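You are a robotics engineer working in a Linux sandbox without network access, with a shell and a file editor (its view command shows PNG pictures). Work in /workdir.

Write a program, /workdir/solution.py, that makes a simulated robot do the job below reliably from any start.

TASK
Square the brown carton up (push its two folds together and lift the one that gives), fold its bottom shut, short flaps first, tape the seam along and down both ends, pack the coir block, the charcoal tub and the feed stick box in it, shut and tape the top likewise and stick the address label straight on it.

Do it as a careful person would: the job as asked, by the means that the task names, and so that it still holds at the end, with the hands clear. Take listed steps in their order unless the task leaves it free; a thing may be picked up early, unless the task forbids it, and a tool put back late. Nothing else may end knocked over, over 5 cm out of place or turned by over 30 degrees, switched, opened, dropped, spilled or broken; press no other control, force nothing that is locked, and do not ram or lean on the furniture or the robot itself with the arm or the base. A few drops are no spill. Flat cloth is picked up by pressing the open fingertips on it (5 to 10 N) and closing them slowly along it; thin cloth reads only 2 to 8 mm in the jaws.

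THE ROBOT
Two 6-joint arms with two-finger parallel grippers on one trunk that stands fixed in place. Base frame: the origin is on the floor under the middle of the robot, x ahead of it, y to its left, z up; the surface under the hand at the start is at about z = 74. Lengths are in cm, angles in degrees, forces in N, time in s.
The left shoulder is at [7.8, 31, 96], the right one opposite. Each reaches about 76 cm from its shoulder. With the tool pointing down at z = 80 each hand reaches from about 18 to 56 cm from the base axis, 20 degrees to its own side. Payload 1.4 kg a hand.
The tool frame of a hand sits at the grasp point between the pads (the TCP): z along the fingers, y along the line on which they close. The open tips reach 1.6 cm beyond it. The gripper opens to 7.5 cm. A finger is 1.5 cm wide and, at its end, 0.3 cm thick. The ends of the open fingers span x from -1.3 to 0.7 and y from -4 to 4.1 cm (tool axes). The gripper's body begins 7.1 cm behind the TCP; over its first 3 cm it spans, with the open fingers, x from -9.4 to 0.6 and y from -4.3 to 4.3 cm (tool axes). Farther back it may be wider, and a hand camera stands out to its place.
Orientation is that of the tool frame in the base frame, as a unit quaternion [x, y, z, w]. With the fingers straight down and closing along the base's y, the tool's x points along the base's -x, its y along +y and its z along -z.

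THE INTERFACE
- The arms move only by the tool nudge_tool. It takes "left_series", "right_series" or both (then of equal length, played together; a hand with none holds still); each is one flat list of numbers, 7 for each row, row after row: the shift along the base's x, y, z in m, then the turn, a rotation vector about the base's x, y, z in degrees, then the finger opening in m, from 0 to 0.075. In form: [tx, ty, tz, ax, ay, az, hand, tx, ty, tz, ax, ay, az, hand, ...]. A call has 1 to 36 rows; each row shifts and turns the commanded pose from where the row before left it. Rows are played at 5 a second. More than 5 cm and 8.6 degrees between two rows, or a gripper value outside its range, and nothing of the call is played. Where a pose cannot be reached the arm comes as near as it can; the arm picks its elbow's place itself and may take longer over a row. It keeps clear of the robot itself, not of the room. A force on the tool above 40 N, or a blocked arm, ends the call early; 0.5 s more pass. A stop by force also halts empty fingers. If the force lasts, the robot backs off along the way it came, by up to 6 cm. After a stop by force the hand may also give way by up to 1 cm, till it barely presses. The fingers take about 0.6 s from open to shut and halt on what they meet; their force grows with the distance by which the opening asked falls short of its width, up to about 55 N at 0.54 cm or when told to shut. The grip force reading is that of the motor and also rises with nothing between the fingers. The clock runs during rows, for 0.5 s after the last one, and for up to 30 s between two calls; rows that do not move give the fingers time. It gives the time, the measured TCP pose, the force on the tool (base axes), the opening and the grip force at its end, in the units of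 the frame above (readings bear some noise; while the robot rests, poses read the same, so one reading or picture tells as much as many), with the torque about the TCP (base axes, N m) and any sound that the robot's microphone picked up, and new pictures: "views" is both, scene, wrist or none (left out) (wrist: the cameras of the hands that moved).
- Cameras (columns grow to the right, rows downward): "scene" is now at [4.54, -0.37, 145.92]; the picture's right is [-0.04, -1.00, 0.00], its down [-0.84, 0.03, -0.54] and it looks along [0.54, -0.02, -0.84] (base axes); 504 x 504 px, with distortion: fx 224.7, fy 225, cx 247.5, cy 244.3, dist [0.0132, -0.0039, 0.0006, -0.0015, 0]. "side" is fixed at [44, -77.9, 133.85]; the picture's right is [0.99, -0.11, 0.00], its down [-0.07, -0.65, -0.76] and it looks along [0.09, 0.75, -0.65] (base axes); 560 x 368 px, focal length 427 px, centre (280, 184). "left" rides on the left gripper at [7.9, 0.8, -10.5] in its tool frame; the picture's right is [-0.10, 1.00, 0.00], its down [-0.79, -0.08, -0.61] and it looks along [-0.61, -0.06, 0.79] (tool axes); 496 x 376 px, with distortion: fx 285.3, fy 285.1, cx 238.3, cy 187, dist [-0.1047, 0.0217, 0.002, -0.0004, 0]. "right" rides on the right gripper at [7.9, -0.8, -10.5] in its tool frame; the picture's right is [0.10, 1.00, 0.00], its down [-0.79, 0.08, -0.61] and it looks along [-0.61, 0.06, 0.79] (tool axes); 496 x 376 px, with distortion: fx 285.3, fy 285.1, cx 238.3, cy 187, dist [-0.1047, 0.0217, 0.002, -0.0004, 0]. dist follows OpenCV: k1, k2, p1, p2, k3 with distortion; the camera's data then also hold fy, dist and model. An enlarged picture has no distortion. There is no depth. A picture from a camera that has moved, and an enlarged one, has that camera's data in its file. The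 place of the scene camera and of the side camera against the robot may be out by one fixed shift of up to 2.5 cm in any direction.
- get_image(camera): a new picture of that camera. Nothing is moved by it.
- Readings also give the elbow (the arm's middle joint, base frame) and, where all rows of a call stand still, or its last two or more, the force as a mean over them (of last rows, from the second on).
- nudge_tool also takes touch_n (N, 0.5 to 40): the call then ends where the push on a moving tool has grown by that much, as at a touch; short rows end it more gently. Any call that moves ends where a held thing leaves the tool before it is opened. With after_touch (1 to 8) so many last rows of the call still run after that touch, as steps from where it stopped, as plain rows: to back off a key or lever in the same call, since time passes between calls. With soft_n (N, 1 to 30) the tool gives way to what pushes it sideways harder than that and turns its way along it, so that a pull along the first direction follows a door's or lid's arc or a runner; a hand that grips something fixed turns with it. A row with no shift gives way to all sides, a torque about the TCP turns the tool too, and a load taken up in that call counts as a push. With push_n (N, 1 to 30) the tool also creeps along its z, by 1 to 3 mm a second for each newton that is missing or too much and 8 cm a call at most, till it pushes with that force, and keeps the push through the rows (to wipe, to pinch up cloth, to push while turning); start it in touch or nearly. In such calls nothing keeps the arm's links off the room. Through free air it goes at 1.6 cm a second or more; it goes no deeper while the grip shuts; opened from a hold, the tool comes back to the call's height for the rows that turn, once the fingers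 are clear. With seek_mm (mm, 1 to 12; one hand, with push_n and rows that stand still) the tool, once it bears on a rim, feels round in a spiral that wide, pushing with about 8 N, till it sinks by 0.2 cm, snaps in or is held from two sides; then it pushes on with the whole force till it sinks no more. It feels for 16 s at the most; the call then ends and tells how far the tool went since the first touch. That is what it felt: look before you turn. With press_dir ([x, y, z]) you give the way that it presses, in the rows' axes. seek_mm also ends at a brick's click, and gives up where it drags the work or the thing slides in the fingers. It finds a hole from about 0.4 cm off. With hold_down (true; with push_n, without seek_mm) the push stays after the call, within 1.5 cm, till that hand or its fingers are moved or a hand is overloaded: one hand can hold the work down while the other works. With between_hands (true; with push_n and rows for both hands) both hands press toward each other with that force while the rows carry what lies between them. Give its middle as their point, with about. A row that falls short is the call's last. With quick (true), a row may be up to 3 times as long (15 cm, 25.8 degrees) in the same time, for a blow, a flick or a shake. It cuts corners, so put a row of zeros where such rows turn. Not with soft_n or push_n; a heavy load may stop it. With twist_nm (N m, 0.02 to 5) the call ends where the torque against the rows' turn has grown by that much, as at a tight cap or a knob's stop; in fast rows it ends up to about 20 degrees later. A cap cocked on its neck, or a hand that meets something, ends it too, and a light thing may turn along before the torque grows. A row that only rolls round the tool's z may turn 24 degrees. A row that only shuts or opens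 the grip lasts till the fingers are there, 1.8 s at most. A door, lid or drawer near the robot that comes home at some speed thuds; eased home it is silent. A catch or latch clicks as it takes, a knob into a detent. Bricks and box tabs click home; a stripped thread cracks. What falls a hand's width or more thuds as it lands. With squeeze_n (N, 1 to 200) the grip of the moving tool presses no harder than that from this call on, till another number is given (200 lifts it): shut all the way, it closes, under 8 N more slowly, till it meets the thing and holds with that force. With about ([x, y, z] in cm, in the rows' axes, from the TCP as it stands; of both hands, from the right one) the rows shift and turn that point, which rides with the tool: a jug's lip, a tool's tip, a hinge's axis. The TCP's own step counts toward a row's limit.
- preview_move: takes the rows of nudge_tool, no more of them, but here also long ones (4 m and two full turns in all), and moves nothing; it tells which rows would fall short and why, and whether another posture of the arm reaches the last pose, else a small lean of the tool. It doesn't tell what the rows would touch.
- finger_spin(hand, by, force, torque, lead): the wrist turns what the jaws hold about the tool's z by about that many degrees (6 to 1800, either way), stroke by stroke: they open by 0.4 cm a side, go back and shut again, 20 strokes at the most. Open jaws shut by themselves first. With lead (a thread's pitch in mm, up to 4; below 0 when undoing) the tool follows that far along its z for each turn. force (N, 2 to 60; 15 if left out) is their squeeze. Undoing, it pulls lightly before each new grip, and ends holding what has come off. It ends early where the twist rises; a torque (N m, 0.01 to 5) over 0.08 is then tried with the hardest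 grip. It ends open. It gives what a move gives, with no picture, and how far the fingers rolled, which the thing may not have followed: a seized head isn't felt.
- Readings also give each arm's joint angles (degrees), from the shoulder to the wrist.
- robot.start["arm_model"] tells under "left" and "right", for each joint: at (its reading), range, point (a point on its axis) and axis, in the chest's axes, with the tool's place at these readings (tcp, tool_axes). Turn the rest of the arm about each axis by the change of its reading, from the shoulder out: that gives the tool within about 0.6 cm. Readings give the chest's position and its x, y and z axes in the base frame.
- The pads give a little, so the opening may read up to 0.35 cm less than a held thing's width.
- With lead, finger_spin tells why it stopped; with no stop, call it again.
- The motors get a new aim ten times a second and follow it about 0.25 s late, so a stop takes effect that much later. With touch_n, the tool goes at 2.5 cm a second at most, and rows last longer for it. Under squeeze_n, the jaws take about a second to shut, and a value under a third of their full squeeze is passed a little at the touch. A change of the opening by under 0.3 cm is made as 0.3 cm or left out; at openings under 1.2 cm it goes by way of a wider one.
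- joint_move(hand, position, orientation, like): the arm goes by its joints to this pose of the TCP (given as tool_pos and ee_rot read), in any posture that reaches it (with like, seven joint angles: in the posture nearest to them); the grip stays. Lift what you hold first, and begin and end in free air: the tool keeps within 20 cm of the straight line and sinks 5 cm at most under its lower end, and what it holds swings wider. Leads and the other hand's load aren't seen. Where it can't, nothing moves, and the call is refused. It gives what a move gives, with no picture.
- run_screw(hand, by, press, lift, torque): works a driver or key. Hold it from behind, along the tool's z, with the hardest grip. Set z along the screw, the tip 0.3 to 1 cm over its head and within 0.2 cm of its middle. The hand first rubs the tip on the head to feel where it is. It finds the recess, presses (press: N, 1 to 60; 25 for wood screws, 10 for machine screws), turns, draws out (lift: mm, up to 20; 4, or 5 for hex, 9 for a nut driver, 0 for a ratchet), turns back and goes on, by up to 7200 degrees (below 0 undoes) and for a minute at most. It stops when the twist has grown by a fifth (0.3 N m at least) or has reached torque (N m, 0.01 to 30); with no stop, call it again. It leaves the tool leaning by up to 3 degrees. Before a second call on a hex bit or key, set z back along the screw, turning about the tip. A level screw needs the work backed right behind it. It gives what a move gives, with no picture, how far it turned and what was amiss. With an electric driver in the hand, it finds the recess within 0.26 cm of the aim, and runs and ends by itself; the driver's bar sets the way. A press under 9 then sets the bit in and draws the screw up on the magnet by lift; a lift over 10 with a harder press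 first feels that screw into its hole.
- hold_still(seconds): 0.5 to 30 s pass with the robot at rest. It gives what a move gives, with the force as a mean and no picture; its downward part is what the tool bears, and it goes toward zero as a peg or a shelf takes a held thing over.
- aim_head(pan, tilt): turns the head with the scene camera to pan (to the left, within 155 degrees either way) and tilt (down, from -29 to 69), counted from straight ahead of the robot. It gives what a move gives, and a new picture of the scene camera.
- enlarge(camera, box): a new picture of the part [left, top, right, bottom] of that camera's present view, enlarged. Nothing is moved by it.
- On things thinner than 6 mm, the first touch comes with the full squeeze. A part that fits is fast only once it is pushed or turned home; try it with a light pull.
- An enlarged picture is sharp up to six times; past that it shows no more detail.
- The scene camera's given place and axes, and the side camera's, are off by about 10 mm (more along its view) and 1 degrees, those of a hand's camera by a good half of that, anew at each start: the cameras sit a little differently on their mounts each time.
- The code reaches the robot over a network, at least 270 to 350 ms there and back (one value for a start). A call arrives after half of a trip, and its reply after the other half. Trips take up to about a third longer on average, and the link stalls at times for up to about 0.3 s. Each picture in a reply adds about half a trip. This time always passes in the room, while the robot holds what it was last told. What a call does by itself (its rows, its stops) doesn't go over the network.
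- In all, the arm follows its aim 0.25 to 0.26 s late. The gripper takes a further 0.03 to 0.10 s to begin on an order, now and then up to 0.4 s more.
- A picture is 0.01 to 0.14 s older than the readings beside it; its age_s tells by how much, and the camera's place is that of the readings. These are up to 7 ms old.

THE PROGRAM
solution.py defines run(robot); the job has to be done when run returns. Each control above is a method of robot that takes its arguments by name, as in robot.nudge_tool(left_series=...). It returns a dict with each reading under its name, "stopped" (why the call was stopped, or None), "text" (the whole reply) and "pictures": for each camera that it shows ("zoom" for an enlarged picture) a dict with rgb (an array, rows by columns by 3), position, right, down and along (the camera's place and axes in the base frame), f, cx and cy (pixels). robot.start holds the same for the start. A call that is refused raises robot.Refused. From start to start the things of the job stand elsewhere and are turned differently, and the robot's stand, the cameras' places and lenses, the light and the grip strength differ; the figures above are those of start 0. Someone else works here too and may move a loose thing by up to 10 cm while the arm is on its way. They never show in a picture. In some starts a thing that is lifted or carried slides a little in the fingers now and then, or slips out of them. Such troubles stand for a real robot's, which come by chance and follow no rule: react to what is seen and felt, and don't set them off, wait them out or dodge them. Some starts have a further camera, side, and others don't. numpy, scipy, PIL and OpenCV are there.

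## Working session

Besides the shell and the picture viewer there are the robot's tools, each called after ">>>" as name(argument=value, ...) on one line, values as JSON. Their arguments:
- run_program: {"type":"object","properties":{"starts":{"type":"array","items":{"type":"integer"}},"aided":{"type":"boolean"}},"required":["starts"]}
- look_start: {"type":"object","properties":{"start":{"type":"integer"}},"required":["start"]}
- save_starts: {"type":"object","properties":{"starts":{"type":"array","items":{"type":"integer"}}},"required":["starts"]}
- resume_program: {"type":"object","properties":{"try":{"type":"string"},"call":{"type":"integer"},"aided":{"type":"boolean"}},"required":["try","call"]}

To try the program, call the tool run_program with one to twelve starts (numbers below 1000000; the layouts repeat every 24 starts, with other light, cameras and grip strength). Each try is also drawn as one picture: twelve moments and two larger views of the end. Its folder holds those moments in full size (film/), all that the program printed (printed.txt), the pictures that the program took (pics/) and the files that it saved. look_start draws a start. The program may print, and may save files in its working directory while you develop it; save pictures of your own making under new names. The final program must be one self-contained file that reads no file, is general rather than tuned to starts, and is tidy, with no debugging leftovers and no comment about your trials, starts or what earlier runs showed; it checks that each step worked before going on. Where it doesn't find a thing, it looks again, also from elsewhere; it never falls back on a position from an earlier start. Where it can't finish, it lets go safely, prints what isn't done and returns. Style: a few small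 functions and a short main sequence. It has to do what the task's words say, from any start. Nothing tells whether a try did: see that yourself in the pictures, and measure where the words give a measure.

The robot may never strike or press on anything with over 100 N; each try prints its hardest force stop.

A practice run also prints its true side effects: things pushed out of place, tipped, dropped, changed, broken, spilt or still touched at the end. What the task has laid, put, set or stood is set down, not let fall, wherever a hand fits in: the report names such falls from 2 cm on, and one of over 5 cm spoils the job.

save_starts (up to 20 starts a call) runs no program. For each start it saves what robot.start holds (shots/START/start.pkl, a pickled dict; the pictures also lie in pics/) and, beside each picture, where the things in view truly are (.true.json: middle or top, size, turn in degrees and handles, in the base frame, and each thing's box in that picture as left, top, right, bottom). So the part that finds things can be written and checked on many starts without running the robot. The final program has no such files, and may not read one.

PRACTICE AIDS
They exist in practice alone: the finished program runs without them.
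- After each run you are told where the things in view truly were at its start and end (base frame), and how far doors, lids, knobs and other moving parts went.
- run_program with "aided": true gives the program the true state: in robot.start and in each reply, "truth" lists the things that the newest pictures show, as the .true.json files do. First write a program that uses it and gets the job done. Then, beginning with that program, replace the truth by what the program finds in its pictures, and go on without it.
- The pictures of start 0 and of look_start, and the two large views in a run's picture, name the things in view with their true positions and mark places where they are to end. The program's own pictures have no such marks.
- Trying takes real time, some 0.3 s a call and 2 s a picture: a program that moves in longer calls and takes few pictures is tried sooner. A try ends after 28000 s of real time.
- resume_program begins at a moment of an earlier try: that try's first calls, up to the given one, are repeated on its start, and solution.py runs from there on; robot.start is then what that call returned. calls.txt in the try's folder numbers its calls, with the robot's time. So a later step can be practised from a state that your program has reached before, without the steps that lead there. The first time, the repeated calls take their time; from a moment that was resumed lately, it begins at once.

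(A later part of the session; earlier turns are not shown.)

```bash
cd /workdir && ls src tmp && wc -l src/*.py tmp/e.py
```

```text
src:
a_geo.py
b_view.py
c_rig.py
cam.py
d_cal.py
dev0.py
dev1.py
e_plan.py
f_carton.py
harness.py
kin.py
rec.py

tmp:
015_start1.png
015_start15.png
a.png
b.png
cal.pkl
cal.py
cal2.py
cal3.py
dry.py
e.py
feat.pkl
geo.py
last.sh
lay.py
ld.py
mont.py
o
sum.py
t.py
t2.py
  202 src/a_geo.py
  118 src/b_view.py
  111 src/c_rig.py
   40 src/cam.py
  116 src/d_cal.py
  107 src/dev0.py
  102 src/dev1.py
  139 src/e_plan.py
   50 src/f_carton.py
   29 src/harness.py
   96 src/kin.py
   43 src/rec.py
   46 tmp/e.py
 1199 total
```

```bash
cd /workdir && cat src/a_geo.py src/c_rig.py src/e_plan.py
```

```text
import copy
import cv2
import numpy as np
from scipy.ndimage import map_coordinates
from scipy.optimize import least_squares
from scipy.spatial.transform import Rotation

X, Y, Z = np.eye(3)
SIDE = {"left": 1.0, "right": -1.0}
TABLE = 74.0
OPEN, SHUT = 7.5, 0.0


class Failed(Exception):
    """A step did not work and could not be put right."""


# ---------------------------------------------------------------- geometry

def vec(*values):
    return np.array(values, float)


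def norm(v):
    return float(np.linalg.norm(v))


def unit(v):
    return np.asarray(v, float) / norm(v)


def from_rotvec(degrees):
    return cv2.Rodrigues(np.radians(np.asarray(degrees, float)))[0]


def rotvec(matrix):
    return Rotation.from_matrix(matrix).as_rotvec(degrees=True)


def rot(axis, degrees):
    return from_rotvec(unit(axis) * degrees)


def sin(degrees):
    return np.sin(np.radians(degrees))


def cos(degrees):
    return np.cos(np.radians(degrees))


def heading(degrees):
    return vec(cos(degrees), sin(degrees), 0)


def bearing(v):
    return float(np.degrees(np.arctan2(v[1], v[0])))


def wrap(degrees, period=360.0):
    return (degrees + period / 2) % period - period / 2


def cross(a, b):
    return vec(a[1] * b[2] - a[2] * b[1], a[2] * b[0] - a[0] * b[2], a[0] * b[1] - a[1] * b[0])


def tool_axes(along, camera_side):
    """Tool frame with its fingers along one direction and its camera towards another."""
    z = unit(along)
    x = unit(camera_side - z * np.dot(camera_side, z))
    return np.column_stack([x, cross(z, x), z])


class Pose:
    """A place and axes. pose @ other chains two poses, pose @ points carries points into the room."""

    def __init__(self, pos=(0, 0, 0), axes=np.eye(3)):
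        self.pos, self.axes = np.array(pos, float), np.array(axes, float)

    def __matmul__(self, other):
        if isinstance(other, Pose):
            return Pose(self @ other.pos, self.axes @ other.axes)
        return self.pos + np.asarray(other, float) @ self.axes.T

    def __add__(self, shift):
        return Pose(self.pos + shift, self.axes)

    def __sub__(self, shift):
        return Pose(self.pos - shift, self.axes)

    def inverse(self):
        return Pose(-self.pos @ self.axes, self.axes.T)

    def turned(self, matrix, about):
        return Pose(about + matrix @ (self.pos - about), matrix @ self.axes)

    def towards(self, other, part):
        turn = from_rotvec(rotvec(other.axes @ self.axes.T) * part)
        return Pose(self.pos + (other.pos - self.pos) * part, turn @ self.axes)

    def gap(self, other):
        return norm(other.pos - self.pos), norm(rotvec(other.axes @ self.axes.T))


def placed(point, axes, at):
    """The pose with these axes that puts its own point `at` on `point`."""
    return Pose(point - axes @ at, axes)


def level(x, y, yaw, z=TABLE):
    return Pose((x, y, z), rot(Z, yaw))


# ---------------------------------------------------------------- arm kinematics

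JOINT_LOW = vec(-148, -88, 2, -88, -88, -118)
JOINT_HIGH = vec(148, 118, 175, 88, 88, 118)
STIFFNESS = vec(160, 260, 170, 16, 16, 10.5)  # N m per radian
WRIST_TO_TCP = vec(4.4, 0, 16.63)
UPPER, FORE, FORE_BEND, WRIST = 26.4, 25.22, 13.76, 7.4
TIP = vec(0.2, 0, 1.6)
DOWN = tool_axes(-Z, -X)


def arm_base(hand):
    return vec(6, 30 * SIDE[hand], 96)


def arm_links(hand, q):
    """Shoulder, elbow, wrist joint, wrist centre and the tool pose for joint angles."""
    out, side = heading(q[0]), heading(q[0] + 90)
    upper, fore, last = (out * sin(a) + Z * cos(a) for a in (q[1], q[1] + q[2] - FORE_BEND, sum(q[1:4])))
    shoulder = arm_base(hand) + 2 * out
    elbow = shoulder + UPPER * upper
    joint = elbow + FORE * fore
    centre = joint + WRIST * last
    axes = np.column_stack([cross(side, last), side, last]) @ rot(X, q[4]) @ rot(Z, q[5])
    return shoulder, elbow, joint, centre, Pose(centre + axes @ WRIST_TO_TCP, axes)


def tool_pose(hand, q):
    return arm_links(hand, q)[4]


def joints_for(hand, pose):
    """Elbow-up joint angles for a tool pose, and how many degrees they keep from their limits."""
    centre = pose @ -WRIST_TO_TCP - arm_base(hand)
    out, side = heading(bearing(centre)), heading(bearing(centre) + 90)
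    z = pose.axes[:, 2]
    swing = -np.degrees(np.arcsin(np.clip(z @ side, -1, 1)))
    pitch = wrap(np.degrees(np.arctan2(z @ out, z[2])) - 135) + 135
    last = out * sin(pitch) + Z * cos(pitch)
    unrolled = np.column_stack([cross(side, last), side, last]) @ rot(X, swing)
    roll = bearing(pose.axes[:, 0] @ unrolled)
    joint = centre - WRIST * last - 2 * out
    reach = norm(joint)
    bend = np.arccos(np.clip((reach ** 2 - UPPER ** 2 - FORE ** 2) / (2 * UPPER * FORE), -1, 1))
    lift = np.degrees(np.arctan2(joint @ out, joint[2])
                      - np.arctan2(FORE * np.sin(bend), UPPER + FORE * np.cos(bend)))
    elbow = np.degrees(bend) + FORE_BEND
    q = vec(bearing(centre), lift, elbow, pitch - lift - elbow, swing, roll)
    return q, min((q - JOINT_LOW).min(), (JOINT_HIGH - q).min(), 4 * (UPPER + FORE - 0.5 - reach))


class Arm:
    """Converts between the poses that an arm's motors read and where its hand truly is."""

    def __init__(self, hand):
        self.hand = hand
        self.mount = np.zeros(3)
        self.set_errors(np.zeros(15))

    def set_errors(self, errors):
        self.errors, self.offsets = errors, errors[:6]
        self.base = Pose(errors[6:9]) @ Pose().turned(from_rotvec(errors[9:12]), arm_base(self.hand))
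        self.camera_turn = from_rotvec(errors[12:15])

    def pose_at(self, q):
        return self.base @ tool_pose(self.hand, q + self.offsets)

    def joints(self, pose):
        q, margin = joints_for(self.hand, self.base.inverse() @ pose)
        q = q - self.offsets
        return q, min(margin, (q - JOINT_LOW).min(), (JOINT_HIGH - q).min())

    def true(self, reading):
        return self.pose_at(joints_for(self.hand, reading)[0])

    def reading(self, pose):
        return tool_pose(self.hand, self.joints(pose)[0])

    def pressing(self, pose, force, at=TIP):
        """The pose to aim at so that the soft joints hold the tool at `pose`, its point `at` pushing with force."""
        q = self.joints(pose)[0]
        levers = np.array([self.pose_at(q + step) @ at - self.pose_at(q) @ at for step in 0.01 * np.eye(6)])
        return self.pose_at(q + np.degrees(np.degrees(levers @ force) / STIFFNESS))

    def camera(self, q, nominal):
        return self.pose_at(q) @ Pose(nominal.pos + self.mount, self.camera_turn @ nominal.axes)


# ---------------------------------------------------------------- the robot

def hand_camera(hand):
    s = SIDE[hand]
    along, down = vec(-0.61, -0.06 * s, 0.79), vec(-0.79, -0.08 * s, -0.61)
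    return Pose((7.9, 0.8 * s, -10.5), tool_axes(along, cross(down, along)))


class Rig:
    """The robot, moved and read in true room coordinates."""

    def __init__(self, robot):
        self.robot, self.state = robot, robot.start
        self.arms = {hand: Arm(hand) for hand in SIDE}
        self.sent = {hand: self.read(hand) for hand in SIDE}
        self.grip = {hand: OPEN for hand in SIDE}
        self.head = Pose()

    def read(self, hand, state=None):
        state = state or self.state
        return Pose(state[hand + "_tool_pos"], Rotation.from_quat(state[hand + "_ee_rot"]).as_matrix())

    def pose(self, hand):
        return self.arms[hand].true(self.read(hand))

    def aim(self, hand):
        return self.arms[hand].true(self.sent[hand])

    def force(self, hand):
        return np.array(self.state[hand + "_wrist_force"])

    def width(self, hand):
        return self.state[hand + "_gripper_width"]

    def _steps(self, ways, speed):
        """Cuts the hands' ways into rows of equal number."""
        steps = {hand: [] for hand in ways}
        last = {hand: self.aim(hand) for hand in ways}
        for leg in zip(*ways.values()):
            gaps = [last[hand].gap(pose) for hand, pose in zip(ways, leg)]
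            count = int(max(max(length / speed, angle / min(7.0, 4 * speed)) for length, angle in gaps) + 0.999) or 1
            for hand, pose in zip(ways, leg):
                steps[hand] += [last[hand].towards(pose, (k + 1) / count) for k in range(count)]
                last[hand] = pose
        return steps

    def _rows(self, hand, poses):
        rows, last = [], self.sent[hand]
        for pose in poses:
            reading = self.arms[hand].reading(pose)
            rows.append([*(reading.pos - last.pos) / 100, *rotvec(reading.axes @ last.axes.T), self.grip[hand] / 100])
            last = reading
        return [float(value) for row in rows for value in row], last

    def move(self, ways, speed=3.0, grip=None, rest=0, **options):
        """Moves hands along {hand: pose or poses}, speed cm a row; tells whether they went all the way."""
        ways = {hand: [way] if isinstance(way, Pose) else list(way) for hand, way in ways.items()}
        steps = {hand: poses + poses[-1:] * rest for hand, poses in self._steps(ways, speed).items()}
        if grip is not None:
            self.grip.update({hand: grip for hand in ways})
        for first in range(0, len(next(iter(steps.values()))), 36):
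            for hand, poses in steps.items():
                options[hand + "_series"], self.sent[hand] = self._rows(hand, poses[first:first + 36])
            self.state = self.robot.nudge_tool(**options)
            if self.state["stopped"] or "out of reach" in self.state["text"]:
                self.sent.update({hand: self.read(hand) for hand in (SIDE if self.state["stopped"] else ways)})
                return False
        return True

    def set_grip(self, hand, width, **options):
        self.move({hand: self.aim(hand)}, grip=width, rest=1, **options)
        return self.width(hand)

    def joint_way(self, hand, start, goal):
        arm = self.arms[hand]
        a, b = arm.joints(start)[0], arm.joints(goal)[0]
        return [arm.pose_at(a + (b - a) * part) for part in np.linspace(0, 1, int(abs(b - a).max() / 6) + 2)[1:]]

    def _view(self, camera, reply, name):
        view = View(reply["pictures"][name])
        if camera in SIDE:
            reading = self.read(camera)
            view.q, view.nominal = joints_for(camera, reading)[0], reading.inverse() @ view.camera
        else:
            view.nominal = view.camera
        view.source = camera
        return self.locate(view)

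    def locate(self, view):
        """Gives a view its camera's true pose."""
        known = view.source in SIDE
        view.camera = self.arms[view.source].camera(view.q, view.nominal) if known else self.head @ view.nominal
        return view

    def look(self, camera):
        return self._view(camera, self.robot.get_image(camera=camera), camera)

    def zoom(self, points, camera="scene"):
        """An enlarged picture round these points."""
        whole = self._view(camera, self.robot.start, camera)
        if camera in SIDE:
            whole.nominal = hand_camera(camera)
            self.locate(whole)
        pixels = whole.pixels(points)
        low, high = pixels.min(0), pixels.max(0)
        half = whole.size * min(0.5, max(((high - low) / whole.size).max() / 2, 0.06))
        middle = np.clip((low + high) / 2, half, whole.size - half)
        box = [float(value) for value in (*(middle - half), *(middle + half))]
        return self._view(camera, self.robot.enlarge(camera=camera, box=box), "zoom")



# ---------------------------------------------------------------- keeping clear of things

FINGER = np.array([(x, y, z, r) for xs, y, z, r in (
    ((0.45, -0.15), 0.1, 1.38, 0.22), ((0.35, -0.9), 0.15, 0.5, 0.33), ((0.3, -0.9, -2.1), 0.25, -0.6, 0.4),
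    ((0.15, -1.6, -3.3), 0.45, -2, 0.55), ((-0.1, -2.6, -5), 0.8, -3.5, 0.8),
    ((-0.4, -3, -5.5, -8.2), 1.2, -5.2, 1.15)) for x in xs])
PALM = np.array([(x, y, -7.25, 1.15) for x in (-0.2, -3.1, -6, -8.9) for y in (-2.9, 0, 2.9)]
                + [(-4.4, 0, -10.5, 3.1), (-4.4, 0, -13.5, 3.1), (1, 0, -11, 1.6), (4.5, 0, -11.5, 1.6),
                   (8.2, -1.3, -11.8, 2), (8.2, 1.3, -11.8, 2)])
LINK_RADII = vec(4.3, 4.3, 4.3, 4, 4, 4, 4, 5, 4, 4, 4)
STAND = [(Pose((-3, 0, 70)), vec(17, 45, 19.3)), (Pose((0, 0, 120)), vec(5, 5, 32))]


def carried(pose, balls):
    return np.column_stack([pose @ balls[:, :3], balls[:, 3]])


def hand_balls(width):
    finger = FINGER + (0, width / 2, 0, 0)
    return np.vstack([finger, finger * (1, -1, 1, 1), PALM])


def link_balls(arm, q):
    shoulder, elbow, joint, centre, _ = arm_links(arm.hand, q + arm.offsets)
    points = [centre, (centre + joint) / 2, *np.linspace(joint, elbow, 6), *np.linspace(elbow, shoulder, 6)[1:4]]
    return np.column_stack([arm.base @ points, LINK_RADII])


def ball_gap(these, those):
    apart = np.linalg.norm(these[:, None, :3] - those[None, :, :3], axis=2)
    return (apart - these[:, 3:] - those[:, 3]).min()


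class Boxes:
    """Obstacles, each a pose and its half sizes."""

    def __init__(self, boxes):
        self.pos = np.array([pose.pos for pose, _ in boxes])[:, None]
        self.axes = np.array([pose.axes for pose, _ in boxes])
        self.half = np.array([half for _, half in boxes])[:, None]

    def gaps(self, balls):
        out = abs((balls[:, :3] - self.pos) @ self.axes) - self.half
        return (np.linalg.norm(np.maximum(out, 0), axis=2) + np.minimum(out.max(2), 0)).min(0) - balls[:, 3]


def tool_turns(max_tilt=90, step=15, about=-Z):
    """Tool axes that point within max_tilt of a direction, with the camera on every side."""
    frame = tool_axes(about, X if abs(about[0]) < 0.9 else Z)
    return [frame @ rot(heading(side), tilt) @ rot(Z, roll)
            for tilt in np.arange(0, max_tilt + 1, step)
            for side in np.linspace(0, 360, max(1, round(360 * sin(tilt) / step)), endpoint=False)
            for roll in np.arange(0, 360, 1.5 * step)]


class Space:
    """Knows what stands in the room, rates hand poses by the room they leave and finds ways between them."""

    def __init__(self, rig):
        self.rig, self.stand = rig, Boxes(STAND)
        self.things = {"table": [(Pose((90, 0, TABLE - 20)), vec(80, 120, 20))]}
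        self.loads = {hand: np.zeros((0, 4)) for hand in SIDE}

    def boxes(self, without=(), more=()):
        return Boxes([box for name, boxes in self.things.items() if name not in without for box in boxes] + list(more))

    def balls(self, hand, pose=None, width=None, q=None):
        pose = pose or self.rig.aim(hand)
        width = self.rig.width(hand) if width is None else width
        q = self.rig.arms[hand].joints(pose)[0] if q is None else q
        return np.vstack([carried(pose, np.vstack([hand_balls(width), self.loads[hand]])),
                          link_balls(self.rig.arms[hand], q)])

    def other(self, hand):
        return self.balls("left" if hand == "right" else "right")

    def room(self, hand, pose, boxes, width=None, other=None, touch=None):
        """The least of the pose's margins, in cm; touch = (point, radius) marks the part that is meant to touch."""
        q, margin = self.rig.arms[hand].joints(pose)
        if margin < 0:
            return margin / 5
        balls = self.balls(hand, pose, width, q)
        gaps = boxes.gaps(balls)
        if touch is not None:
            gaps += 3 * np.clip(1.5 - np.linalg.norm(balls[:, :3] - touch[0], axis=1) / touch[1], 0, 1)
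        apart = 9 if other is None else ball_gap(balls, other) - 1.5
        return min(margin / 5, gaps.min(), self.stand.gaps(balls[:-2]).min() - 1.5, apart)

    @staticmethod
    def best(options, rooms, what, cost=lambda option: 0, enough=2.0, least=0.2):
        """The option with the most room for its cost; rooms(option) yields its margins one by one."""
        chosen, top = None, -np.inf
        for option in sorted(options, key=cost):
            price, room = cost(option), enough
            if enough - price <= top:
                break
            for margin in rooms(option):
                room = min(room, margin)
                if room < least or room - price <= top:
                    break
            else:
                chosen, top = option, room - price
        if chosen is None:
            raise Failed("found no way to " + what)
        return chosen

    def way(self, hand, goal, width=None):
        """A free way by the joints from where the hand is to the goal."""
        arm, start, boxes, other = self.rig.arms[hand], self.rig.aim(hand), self.boxes(), self.other(hand)
        room = lambda pose: self.room(hand, pose, boxes, width, other)
        ends = [(pose, room(pose)) for pose in (start, goal)]

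        def leg(a, b):
            poses = [arm.pose_at(q) for q in np.linspace(a, b, int(abs(b - a).max() / 4) + 2)[1:]]
            needed = lambda pose: min(1.8, *(at - 0.15 + 0.12 * norm(pose.pos - end.pos) for end, at in ends))
            return poses if all(room(pose) >= needed(pose) for pose in poses[::-1]) else None

        trees = [[(arm.joints(pose)[0], [])] for pose in (start, goal)]
        first, last = trees[0][0][0], trees[1][0][0]
        random, middle = np.random.default_rng(0), first
        for attempt in range(500):
            links = []
            for tree in trees:
                q, path = min(tree, key=lambda node: norm(node[0] - middle))
                links.append(leg(q, middle))
                if links[-1]:
                    tree.append((middle, path + links[-1]))
            if all(links):
                return trees[0][-1][1] + trees[1][-1][1][-2::-1] + [goal]
            spread = vec(12, 12, 12, 18, 18, 18) * min(0.6 + attempt / 40, 2.5)
            middle = first + (last - first) * random.uniform(-0.1, 1.1) + spread * random.normal(size=6)
            middle = np.clip(middle - (0, 8, 0, 0, 0, 0), JOINT_LOW + 12, JOINT_HIGH - 12)
        raise Failed("found no free way for the %s hand" % hand)

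    def travel(self, hand, goal, width=None, speed=4.5, rest=0):
        if not self.rig.move({hand: self.way(hand, goal, width)}, speed=speed, grip=width, rest=rest):
            raise Failed("the %s arm was stopped on its way" % hand)
```

```bash
cd /workdir && cat src/f_carton.py src/dev1.py tmp/e.py src/harness.py m tmp/dry.py tmp/ld.py
```

```text
# ---------------------------------------------------------------- the carton

LENGTH, WIDTH, HEIGHT, CARD = 22.0, 15.0, 10.2, 0.3
LONG, SHORT = ("front", "back"), ("left", "right")
BOTTOM, TOP = -1, 1


class Carton:
    """Its own x runs from bottom to top, y from the right wall to the left one, z from the front wall to the back."""

    def __init__(self, pose, angle=2.0, flaps=None):
        self.pose, self.angle = pose, angle
        self.flaps = dict(flaps or {(wall, end): 0.0 for wall in LONG + SHORT for end in (BOTTOM, TOP)})

    def changed(self, pose=None, angle=None, flaps=()):
        return Carton(pose or self.pose, self.angle if angle is None else angle, {**self.flaps, **dict(flaps)})

    def wall(self, name):
        """The middle of a wall's inner face, with x to the top and z outwards."""
        slant = WIDTH / 2 * vec(0, -cos(self.angle), sin(self.angle))
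        across = vec(0, sin(self.angle), cos(self.angle))
        middle, out = {"front": (0 * Z, -Z), "back": (2 * slant, Z), "left": (slant + Y * LENGTH / 2, across),
                       "right": (slant - Y * LENGTH / 2, -across)}[name]
        return self.pose @ Pose(middle + Z * CARD, np.column_stack([X, cross(out, X), out]))

    def flap(self, name, end, angle=None):
        """The middle of a flap's crease, with x along the flap to its free edge and z outwards."""
        angle = self.flaps[name, end] if angle is None else angle
        crease = HEIGHT / 2 - (0.4 if name in SHORT else 0)
        return self.wall(name) @ Pose(X * end * crease, rot(Z, 90 - 90 * end) @ rot(Y, angle))

    def panels(self):
        panels = {}
        for name, span, depth in [(name, LENGTH, 7.6) for name in LONG] + [(name, WIDTH, 7.5) for name in SHORT]:
            height = HEIGHT / 2 - (0.4 if name in SHORT else 0)
            panels[name] = self.wall(name) @ Pose(Z * CARD / 2), vec(height, span / 2, CARD / 2)
            for end in (BOTTOM, TOP):
                panels[name, end] = (self.flap(name, end) @ Pose((depth / 2, 0, CARD / 2)),
                                     vec(depth / 2, span / 2 - 0.35, CARD / 2))
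        return panels

    def boxes(self, without=()):
        return [box for name, box in self.panels().items() if name not in without]

    def fold(self, side):
        """The left fold, which stays on the table, or the right one, which rises."""
        slant = WIDTH * vec(0, -cos(self.angle), sin(self.angle))
        return self.pose @ (Z * CARD + (Y * LENGTH / 2 if side == "left" else slant - Y * LENGTH / 2))

np.set_printoptions(precision=2, suppress=True, linewidth=160)
def T(rig, cam='scene'):
    r=rig.robot.get_image(camera=cam); return {t['name']:t for t in r.get('truth') or []}
def angles(T):
    s=[]
    for n,t in T.items():
        if 'now' in t:
            w=n.split()[2:]; s.append('%s%s=%.0f'%('K' if w[0]=='back' else w[0][0].upper(),w[1][0],t['now']))
    return ' '.join(sorted(s,key=lambda a:a[1]+a[0]))
def flat_truth(T):
    b=T['brown carton back wall']; yaw=bearing(-np.array(b['axis'])); c=np.array(b['centre'])+15*heading(yaw+90); return level(c[0],c[1],yaw)
def show(rig,tag,*hands):
    for h in hands or SIDE:
        p=rig.pose(h); a=rig.aim(h)
        print(tag,h[0],'t%.0f'%rig.state['t'],'pos',p.pos,'lag',p.pos-a.pos,rotvec(p.axes@a.axes.T).round(1),'F',rig.force(h),'w',rig.width(h),(rig.state['stopped'] or '')[:60])
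def extra(rig):
    e=[l for l in rig.state['text'].split('\n') if not l.startswith(('stop','t:','left_','right_','chest','head')) and 'joints allow' not in l]
    if e: print('    ',' | '.join(e)[:300])
def save(name,view,*sets):
    im=view.rgb.copy()
    for pts,col in zip(sets,((255,0,0),(0,255,0),(0,0,255))):
        for p in view.pixels(np.reshape(pts,(-1,3))): cv2.circle(im,tuple(int(round(a)) for a in p),1,col,-1)
    cv2.imwrite(name+'.png',im[...,::-1])
PARK={h:Pose((24,42*SIDE[h],99),DOWN) for h in SIDE}
def travel(rig,h,goal,**kw):
    return rig.move({h:rig.joint_way(h,rig.aim(h),goal)},speed=4,**kw)
class Job:
    def __init__(s,robot): s.rig=Rig(robot)
def cal(job):
    rig=job.rig; carton=flat_truth({t['name']:t for t in rig.robot.start['truth']})
    S=Survey(rig,carton)
    rig.move({h:PARK[h] for h in SIDE},speed=4)
    S.add(rig.zoom(carton@(FLAT_CORNERS*1.25)),45)
    for h in ('right','left'):
        views=[]
        for k,pose in enumerate(survey_poses(rig,h,S.carton@FLAT_MIDDLE,7)):
            travel(rig,h,pose,rest=2); v=rig.look(h); views.append(v)
            if k in(0,3,6): find_mount(rig.arms[h],views); rig.locate(v)
            if not S.add(v,66 if k<2 else 36): print('skip',h,k)
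        travel(rig,h,PARK[h])
    job.flat=S.carton; job.T=T(rig)
def sidezoom(rig,centre,half):
    r=rig.robot; v=View(r.start['pictures']['side']); p=v.pixels(centre); k=half*v.focal[0]/norm(centre-v.camera.pos); kx=k*560/368
    r=r.enlarge(camera='side',box=[float(max(0,p[0]-kx)),float(max(0,p[1]-k)),float(min(560,p[0]+kx)),float(min(368,p[1]+k))])
    return {t['name']:t for t in r.get('truth') or []}
def box(c,h): return np.array([np.array(c)+vec(a,b,0)*h for a in(-1,1) for b in(-1,1)])
def ortho(view,origin,ex,ey,x0,x1,y0,y1,k=30,grid=True):
    "picture of the plane origin+x*ex+y*ey with a cm grid"
    xs=np.arange(x0,x1,1/k); ys=np.arange(y1,y0,-1/k); P=origin+xs[None,:,None]*ex+ys[:,None,None]*ey
    px=view.pixels(P).astype(np.float32); im=cv2.remap(view.rgb,px[...,0],px[...,1],cv2.INTER_CUBIC).copy()
    if grid:
        for x in range(int(np.ceil(x0)),int(x1)+1):
            for y in range(int(np.ceil(y0)),int(y1)+1): cv2.circle(im,(int((x-x0)*k),int((y1-y)*k)),2 if x%5==0 and y%5==0 else 1,(255,0,0) if x and y else (0,255,0),-1)
    return im
def keep(name,obj):
    import pickle; pickle.dump(obj,open(name+'.pkl','wb'))
def tip(frame,p,axes,at=TIP): return placed(frame@vec(*p),frame.axes@axes,at)
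def tipof(rig,h,frame,at=TIP): return frame.inverse()@(rig.pose(h)@at)
def st(rig,tag,frame,*hands):
    for h in hands or SIDE:
        print(tag,h[0],'tip',tipof(rig,h,frame),'cmd',frame.inverse()@(rig.aim(h)@TIP),'F',(rig.force(h)@frame.axes).round(0),(rig.state['stopped'] or '')[:40])
def zs(rig,c,h=20,tag=''):
    px=View(rig.robot.start['pictures']['scene']); v=rig.zoom(box(c,h)); t={t['name']:t for t in rig.robot.log[-1][3].get('truth') or []}
    print('  ',tag,angles(t),*['%s y%s t%s'%(x['centre'],x['yaw'],x['tilt']) for n,x in t.items() if n=='brown carton']); return t
_move=Rig.move
def _dbg(s,ways,**k):
    ok=_move(s,ways,**k)
    if not ok and not k.get('touch_n'): print('  !! call',s.robot.n,[l[:230] for l in s.state['text'].split('\n') if 'reach' in l or l.startswith('stop')],[s.state[h+'_joint angles'] for h in ways])
    return ok
Rig.move=_dbg
def allT(rig,cams=('scene','side')):
    t={}
    for c in cams:
        if c in rig.robot.start['pictures']: t.update(T(rig,c))
    return t
def fit_carton(t,prior):
    c=prior.changed(); obs={}
    for n,x in t.items():
        if n.startswith('brown carton') and 'now' in x:
            w=n.split()[2:]
            if w[1]=='wall':
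                c.angle=180-x['now'] if w[0]=='back' else x['now']; obs[w[0]]=x['centre']
            else:
                k=(w[0],BOTTOM if w[1]=='bottom' else TOP); c.flaps[k]=x['now']; obs[k]=x['centre']
    if 'brown carton' in t: obs['front']=t['brown carton']['centre']
    if len(obs)<3: print('few parts',list(obs)); return c
    P=c.changed(pose=Pose()).panels(); a=np.array([P[k][0].pos for k in obs]); b=np.array(list(obs.values()))
    R=Rotation.align_vectors(b-b.mean(0),a-a.mean(0))[0].as_matrix(); c.pose=Pose(b.mean(0)-R@a.mean(0),R); c.err=abs(c.pose@a-b).max(); return c
def cshow(c,tag=''):
    print('  ',tag,'carton',c.pose.pos,'u',c.pose.axes[:,0],'v',c.pose.axes[:,1],'ang %.1f'%c.angle,' '.join('%s%s=%.0f'%(k[0][0],'bt'[k[1]>0],a) for k,a in sorted(c.flaps.items(),key=lambda i:i[0][::-1]) if abs(a)>.6),'err %.2f'%getattr(c,'err',0))
def see(job,tag='',h=22,side=False):
    "true carton state, from a scene zoom's truth"
    rig=job.rig; c=job.carton.pose@vec(0,0,7); rig.zoom(box(c,h)); t={t['name']:t for t in rig.robot.log[-1][3].get('truth') or []}
    if side: t.update(sidezoom(rig,c,h*.8))
    job.carton=fit_carton(t,job.carton); job.space.things['carton']=job.carton.boxes(); cshow(job.carton,tag); return t
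def tbox(x,grow=0): return (level(*x['centre'][:2],x['yaw'],x['centre'][2]),np.array(x['size'])/2+grow)
def setup(job):
    rig=job.rig; job.space=S=Space(rig); job.carton=Carton(job.flat); t=job.T=allT(rig)
    for n in('coir block','charcoal tub','feed stick box','green tape gun'): S.things[n]=[tbox(t[n])]
    l=t['address label']; S.things['feeder']=[(level(*l['centre'][:2],l['yaw']+90,77.75)@Pose((1.5,0,0)),vec(7.5,6,3.8))]
    S.things['carton']=job.carton.boxes(); see(job,'start')
DRY=False
G0=level(46.9,-49,5); ROLLER=vec(14.2,-5.1,3.0)
def grasp(t,x=-5.5): return Pose((x,-1.7,2.6),tool_axes(vec(sin(t),0,-cos(t)),-X))
def gun_at(p,d,lean):
    gx=-(Z*cos(lean)+d*sin(lean)); gy=-d*cos(lean)+Z*sin(lean)
    return placed(p,np.column_stack([gx,gy,cross(gx,gy)]),ROLLER)
def gs(job,tag):
    rig=job.rig; g=rig.pose('right')@job.g.inverse(); a=rig.aim('right')@job.g.inverse()
    print(tag,'roller',g@ROLLER,'cmd',a@ROLLER,'F',rig.force('right').round(0),'T',rig.state['right_torque'],'w',rig.width('right'),(rig.state['stopped'] or '')[:50]); extra(rig)

def ease(job):
    rig,S=job.rig,job.space; F=job.flat; c=Carton(F); L,R=rig.arms['left'],rig.arms['right']
    LA=tool_axes(vec(sin(32),-.15,-cos(32)),Y); hold=lambda u,w:tip(F,(u,0,w),LA)
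    RA=tool_axes(vec(0,sin(8),-cos(8)),-X)
    at=lambda th,d:tip(F,(-3,-11-15*cos(th)-.2+d,max(.15,15*sin(th)-.3-th/70)),RA)
    push=lambda th,f:R.pressing(at(th,0),F.axes@vec(0,f,2*(th>3)))
    S.travel('right',at(0,-1)+Z*8,width=0); rig.move({'right':at(0,-1)+Z*1},speed=2); rig.move({'right':at(0,-1)-Z*1.5},speed=.3,touch_n=7); st(rig,'table',F,'right')
    S.travel('left',hold(-13.8,4),width=0); rig.move({'left':hold(-13.8,-1.5)},speed=.3,touch_n=7); z0=tipof(rig,'left',F)[2]; st(rig,'table',F,'left')
    H=lambda f:L.pressing(hold(-12.0,z0+.3),F.axes@vec(0,-f,-16))
    rig.move({'left':[hold(-13.8,z0+.65),hold(-12.0,z0+.65),hold(-12.0,z0+.2),H(0)]},speed=.4,rest=2); st(rig,'hold',F,'left')
    rig.move({'right':[at(0,-1),push(0,7)],'left':[H(0),H(3)]},speed=.5,rest=1); st(rig,'push',F)
    for a,b in((4,30),(30,60),(60,85)):
        rig.move({'right':[push(th,np.interp(th,(20,60),(7,3))) for th in np.linspace(a,b,7)]},speed=.6,rest=1); st(rig,'arc%d'%b,F); see(job)
    rig.move({'right':[at(70,0),at(55,0),at(36,0),at(36,-2.5)+Z*3],'left':[H(2),H(0),H(0),H(0)]},speed=1); rig.move({'left':[hold(-12,.5),hold(-13.5,2),hold(-17,5)]},speed=1); see(job,'released')
    assert job.carton.angle>8 or DRY
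BACK=vec(-2.2,0,-.2)


def bend(job,top,shift):
    rig,S=job.rig,job.space; c=job.carton; F=c.pose; th0=c.angle; L,R=rig.arms['left'],rig.arms['right']
    RA=tool_axes(vec(0,sin(40),-cos(40)),-X); UP=TIP+vec(0,1.5,0)*np.sign(RA[1,1])
    slide=lambda th:-shift*min(1,max(0,(th-th0)/(95-th0)))
    LA=lambda th:tool_axes(vec(.3,0,0)+rot(X,-np.interp(th,(40,90,110),(20,40,50)))@-Z,-X)
    left=lambda th,f,d=0:L.pressing(tip(F,(-1,11.1+.3/sin(th)-.9/np.tan(np.radians(th))+slide(th)-d,1.3),LA(th)),F.axes@vec(0,-f,0))
    over=lambda th:np.interp(th,(35,50,70,90,110),(4,3.3,2.5,2,1.5))
    height=lambda th:.7+15*sin(th)
    right=lambda th,f,d=0,z=None:R.pressing(tip(F,(-1,-11-15*cos(th)+over(th)+slide(th)+d,z or height(th)),RA,UP),F.axes@vec(0,f,0))
    S.travel('left',left(th0,0,-1)+Z*8,width=0); rig.move({'left':left(th0,0,-1)},speed=1.5)
    S.travel('right',right(th0,0,-6)+Z*2,width=3); rig.move({'right':[right(th0,0,-5)+Z*.6,right(th0,0,-1)+Z*.3]},speed=1.5); st(rig,'at',F); see(job,'at',side=True)
    ths=np.linspace(th0,108,16)
    rig.move({'left':[left(t,2) for t in ths],'right':[right(t,2,0,height(min(t,90))) for t in ths]},speed=.8,rest=1); st(rig,'sq',F); see(job,'108',side=True)
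    rig.move({'right':[right(111,1),right(116,0),right(116,0)],'left':[left(110,0),left(110,0,-2),left(110,0,-5)+Z*2]},speed=.8)
    rig.move({'left':left(110,0,-13)+Z*16}); see(job,'left off')
    rig.move({'right':[right(a,0) for a in np.linspace(116,top,6)]},speed=.8,rest=2); st(rig,'top',F,'right'); see(job,'top')
    rig.move({'right':[right(a,0) for a in np.linspace(top,95,8)]+[right(95,0,-3)+Z*4]},speed=1.2)
    see(job,'released')
def square(job): bend(job,142,8)

import pickle as _pk, traceback as _tb, sys as _sys, types as _ty, time
class _Count:
    def __init__(s,robot,n,start): s._r=robot; s.n=n; s.start=start; s.Refused=robot.Refused; s.log=[]
    def __getattr__(s,name):
        def call(**kw):
            s.n+=1; r=getattr(s._r,name)(**kw); s.log.append((s.n,name,kw,r)); return r
        return call
def _reg():
    m=_ty.ModuleType('sol'); _sys.modules['sol']=m
    for k,v in list(globals().items()):
        if isinstance(v,type) and v.__module__ in(__name__,'builtins','sol') and k[0].isupper() and k!='Rotation':
            try: v.__module__='sol'; setattr(m,k,v)
            except TypeError: pass
def run(robot):
    _reg()
    if _RESUME:
        n,start,job=_pk.load(open(_RESUME,'rb')); r=_Count(robot,n,start); job.rig.robot=r; job.rig.state=robot.start if 'left_tool_pos' in robot.start else job.rig.state
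    else:
        r=_Count(robot,0,robot.start); job=Job(r)
    try:
        for step in PLAN:
            step(job); job.rig.robot=None
            _pk.dump((r.n,r.start,job),open('ck_%s.pkl'%step.__name__,'wb')); job.rig.robot=r
            print('-- %s done, call %d, t %.0f'%(step.__name__,r.n,job.rig.state['t']))
    except Exception:
        print(_tb.format_exc()[-900:])
    if _LOG: _pk.dump(r.log,open('log.pkl','wb'))
    if _AWAY: robot.aim_head(pan=120,tilt=0)
#!/usr/bin/env python3
"""m step1,step2,.. [RUN CKPT] [+log] [+stay] : builds solution.py = src/[a-y]_*.py + dev1 + tmp/e.py + harness"""
import sys,glob,os,pickle,pickletools
os.chdir('/workdir'); fl=[x for x in sys.argv[1:] if x[0]=='+']; a=[x for x in sys.argv[1:] if x[0]!='+']
src=''.join(open(f).read() for f in sorted(glob.glob('src/[a-y]_*.py'))+['src/dev1.py','tmp/e.py'])
res=None
if len(a)>1:
    runs=[r for r in sorted(glob.glob('/workdir/runs/*'+('' if a[1]=='last' else a[1]+'*'))) if os.path.exists(r+'/ck_%s.pkl'%a[2])]
    res=runs[-1]+'/ck_%s.pkl'%a[2]
    n=next(arg for op,arg,_ in pickletools.genops(open(res,'rb')) if op.name.startswith('BININT'))
    print('resume',os.path.basename(runs[-1]),'call',n)
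open('solution.py','w').write(src+'\nPLAN=[%s]\n_RESUME=%r\n_LOG=%r\n_AWAY=%r\n'%(a[0],res,'+log' in fl,'+away' in fl)+open('src/harness.py').read())
compile(open('solution.py').read(),'solution.py','exec')
if '+nodry' not in fl: os.system('python3 tmp/dry.py 0'+(' +v' if '+v' in fl else ''))
"""dry run of solution.py on a kinematic mock (no contacts; pictures are the start's)"""
import sys,os,pickle,copy,numpy as np
os.makedirs('/tmp/dry',exist_ok=True); os.chdir('/tmp/dry')
g={'__name__':'sol'}; exec(compile(open('/workdir/solution.py').read(),'solution.py','exec'),g); globals().update({k:v for k,v in g.items() if k[0]!='_'})
g['DRY']=True
class Refused(Exception): pass
class Mock:
    Refused=Refused
    def __init__(s):
        g['_reg']()
        if g['_RESUME']: n,s.s0,job=pickle.load(open(g['_RESUME'],'rb')); st=job.rig.state
        else: st=s.s0=pickle.load(open('/workdir/shots/%s/start.pkl'%(sys.argv[1] if sys.argv[1:] else 0),'rb'))
        s.start=dict(st); s.st=dict(st)
        s.p={h:(job.rig.sent[h] if g['_RESUME'] else Pose(st[h+'_tool_pos'],Rotation.from_quat(st[h+'_ee_rot']).as_matrix())) for h in SIDE}
    def out(s,**k):
        for h,p in s.p.items(): s.st[h+'_tool_pos']=list(p.pos); s.st[h+'_ee_rot']=list(Rotation.from_matrix(p.axes).as_quat())
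        s.st.update(stopped=None,text=''); return dict(s.st,**k)
    def nudge_tool(s,**k):
        text=''
        for h in SIDE:
            if h+'_series' in k:
                R=np.reshape(k[h+'_series'],(-1,7)); assert 1<=len(R)<=36
                for r in R:
                    assert norm(r[:3])<=.05 and norm(r[3:6])<=8.6,('row too long',r)
                    s.p[h]=Pose(s.p[h].pos+r[:3]*100,from_rotvec(r[3:6])@s.p[h].axes); q,m=joints_for(h,s.p[h])
                    if m<-2.5 and not text: text='!'; print('   DRY: limit',h,q.round(0),round(m))
                s.st[h+'_gripper_width']=R[-1,6]*100; s.st['t']+=len(R)*.2/(1+('left_series' in k and 'right_series' in k))
        return s.out()
    def get_image(s,camera): return s.out(pictures={camera:s.s0['pictures'][camera]})
    def enlarge(s,camera,box): return s.out(pictures={'zoom':s.s0['pictures'][camera]})
    def __getattr__(s,n): return lambda **k: s.out()
import io,contextlib
b=io.StringIO()
with contextlib.redirect_stdout(b): g['run'](Mock())
o=b.getvalue().split('\n'); tb=[i for i,l in enumerate(o) if 'Traceback' in l or l.startswith('  File')]
print('\n'.join([l for l in (o[:tb[0]] if tb else o) if 'DRY' in l or l.startswith('--') or '+v' in sys.argv]+(o[tb[0]:] if tb else [])))
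import glob,sys,types,pickle
__name__='sol'
exec(''.join(open(f).read() for f in sorted(glob.glob('/workdir/src/[a-y]_*.py'))+['/workdir/src/dev1.py']))
m=types.ModuleType('sol'); m.__dict__.update(globals()); sys.modules['sol']=m
def ck(run,name): return pickle.load(open(glob.glob('/workdir/runs/%s*/ck_%s.pkl'%(run,name))[0],'rb'))[2]
```

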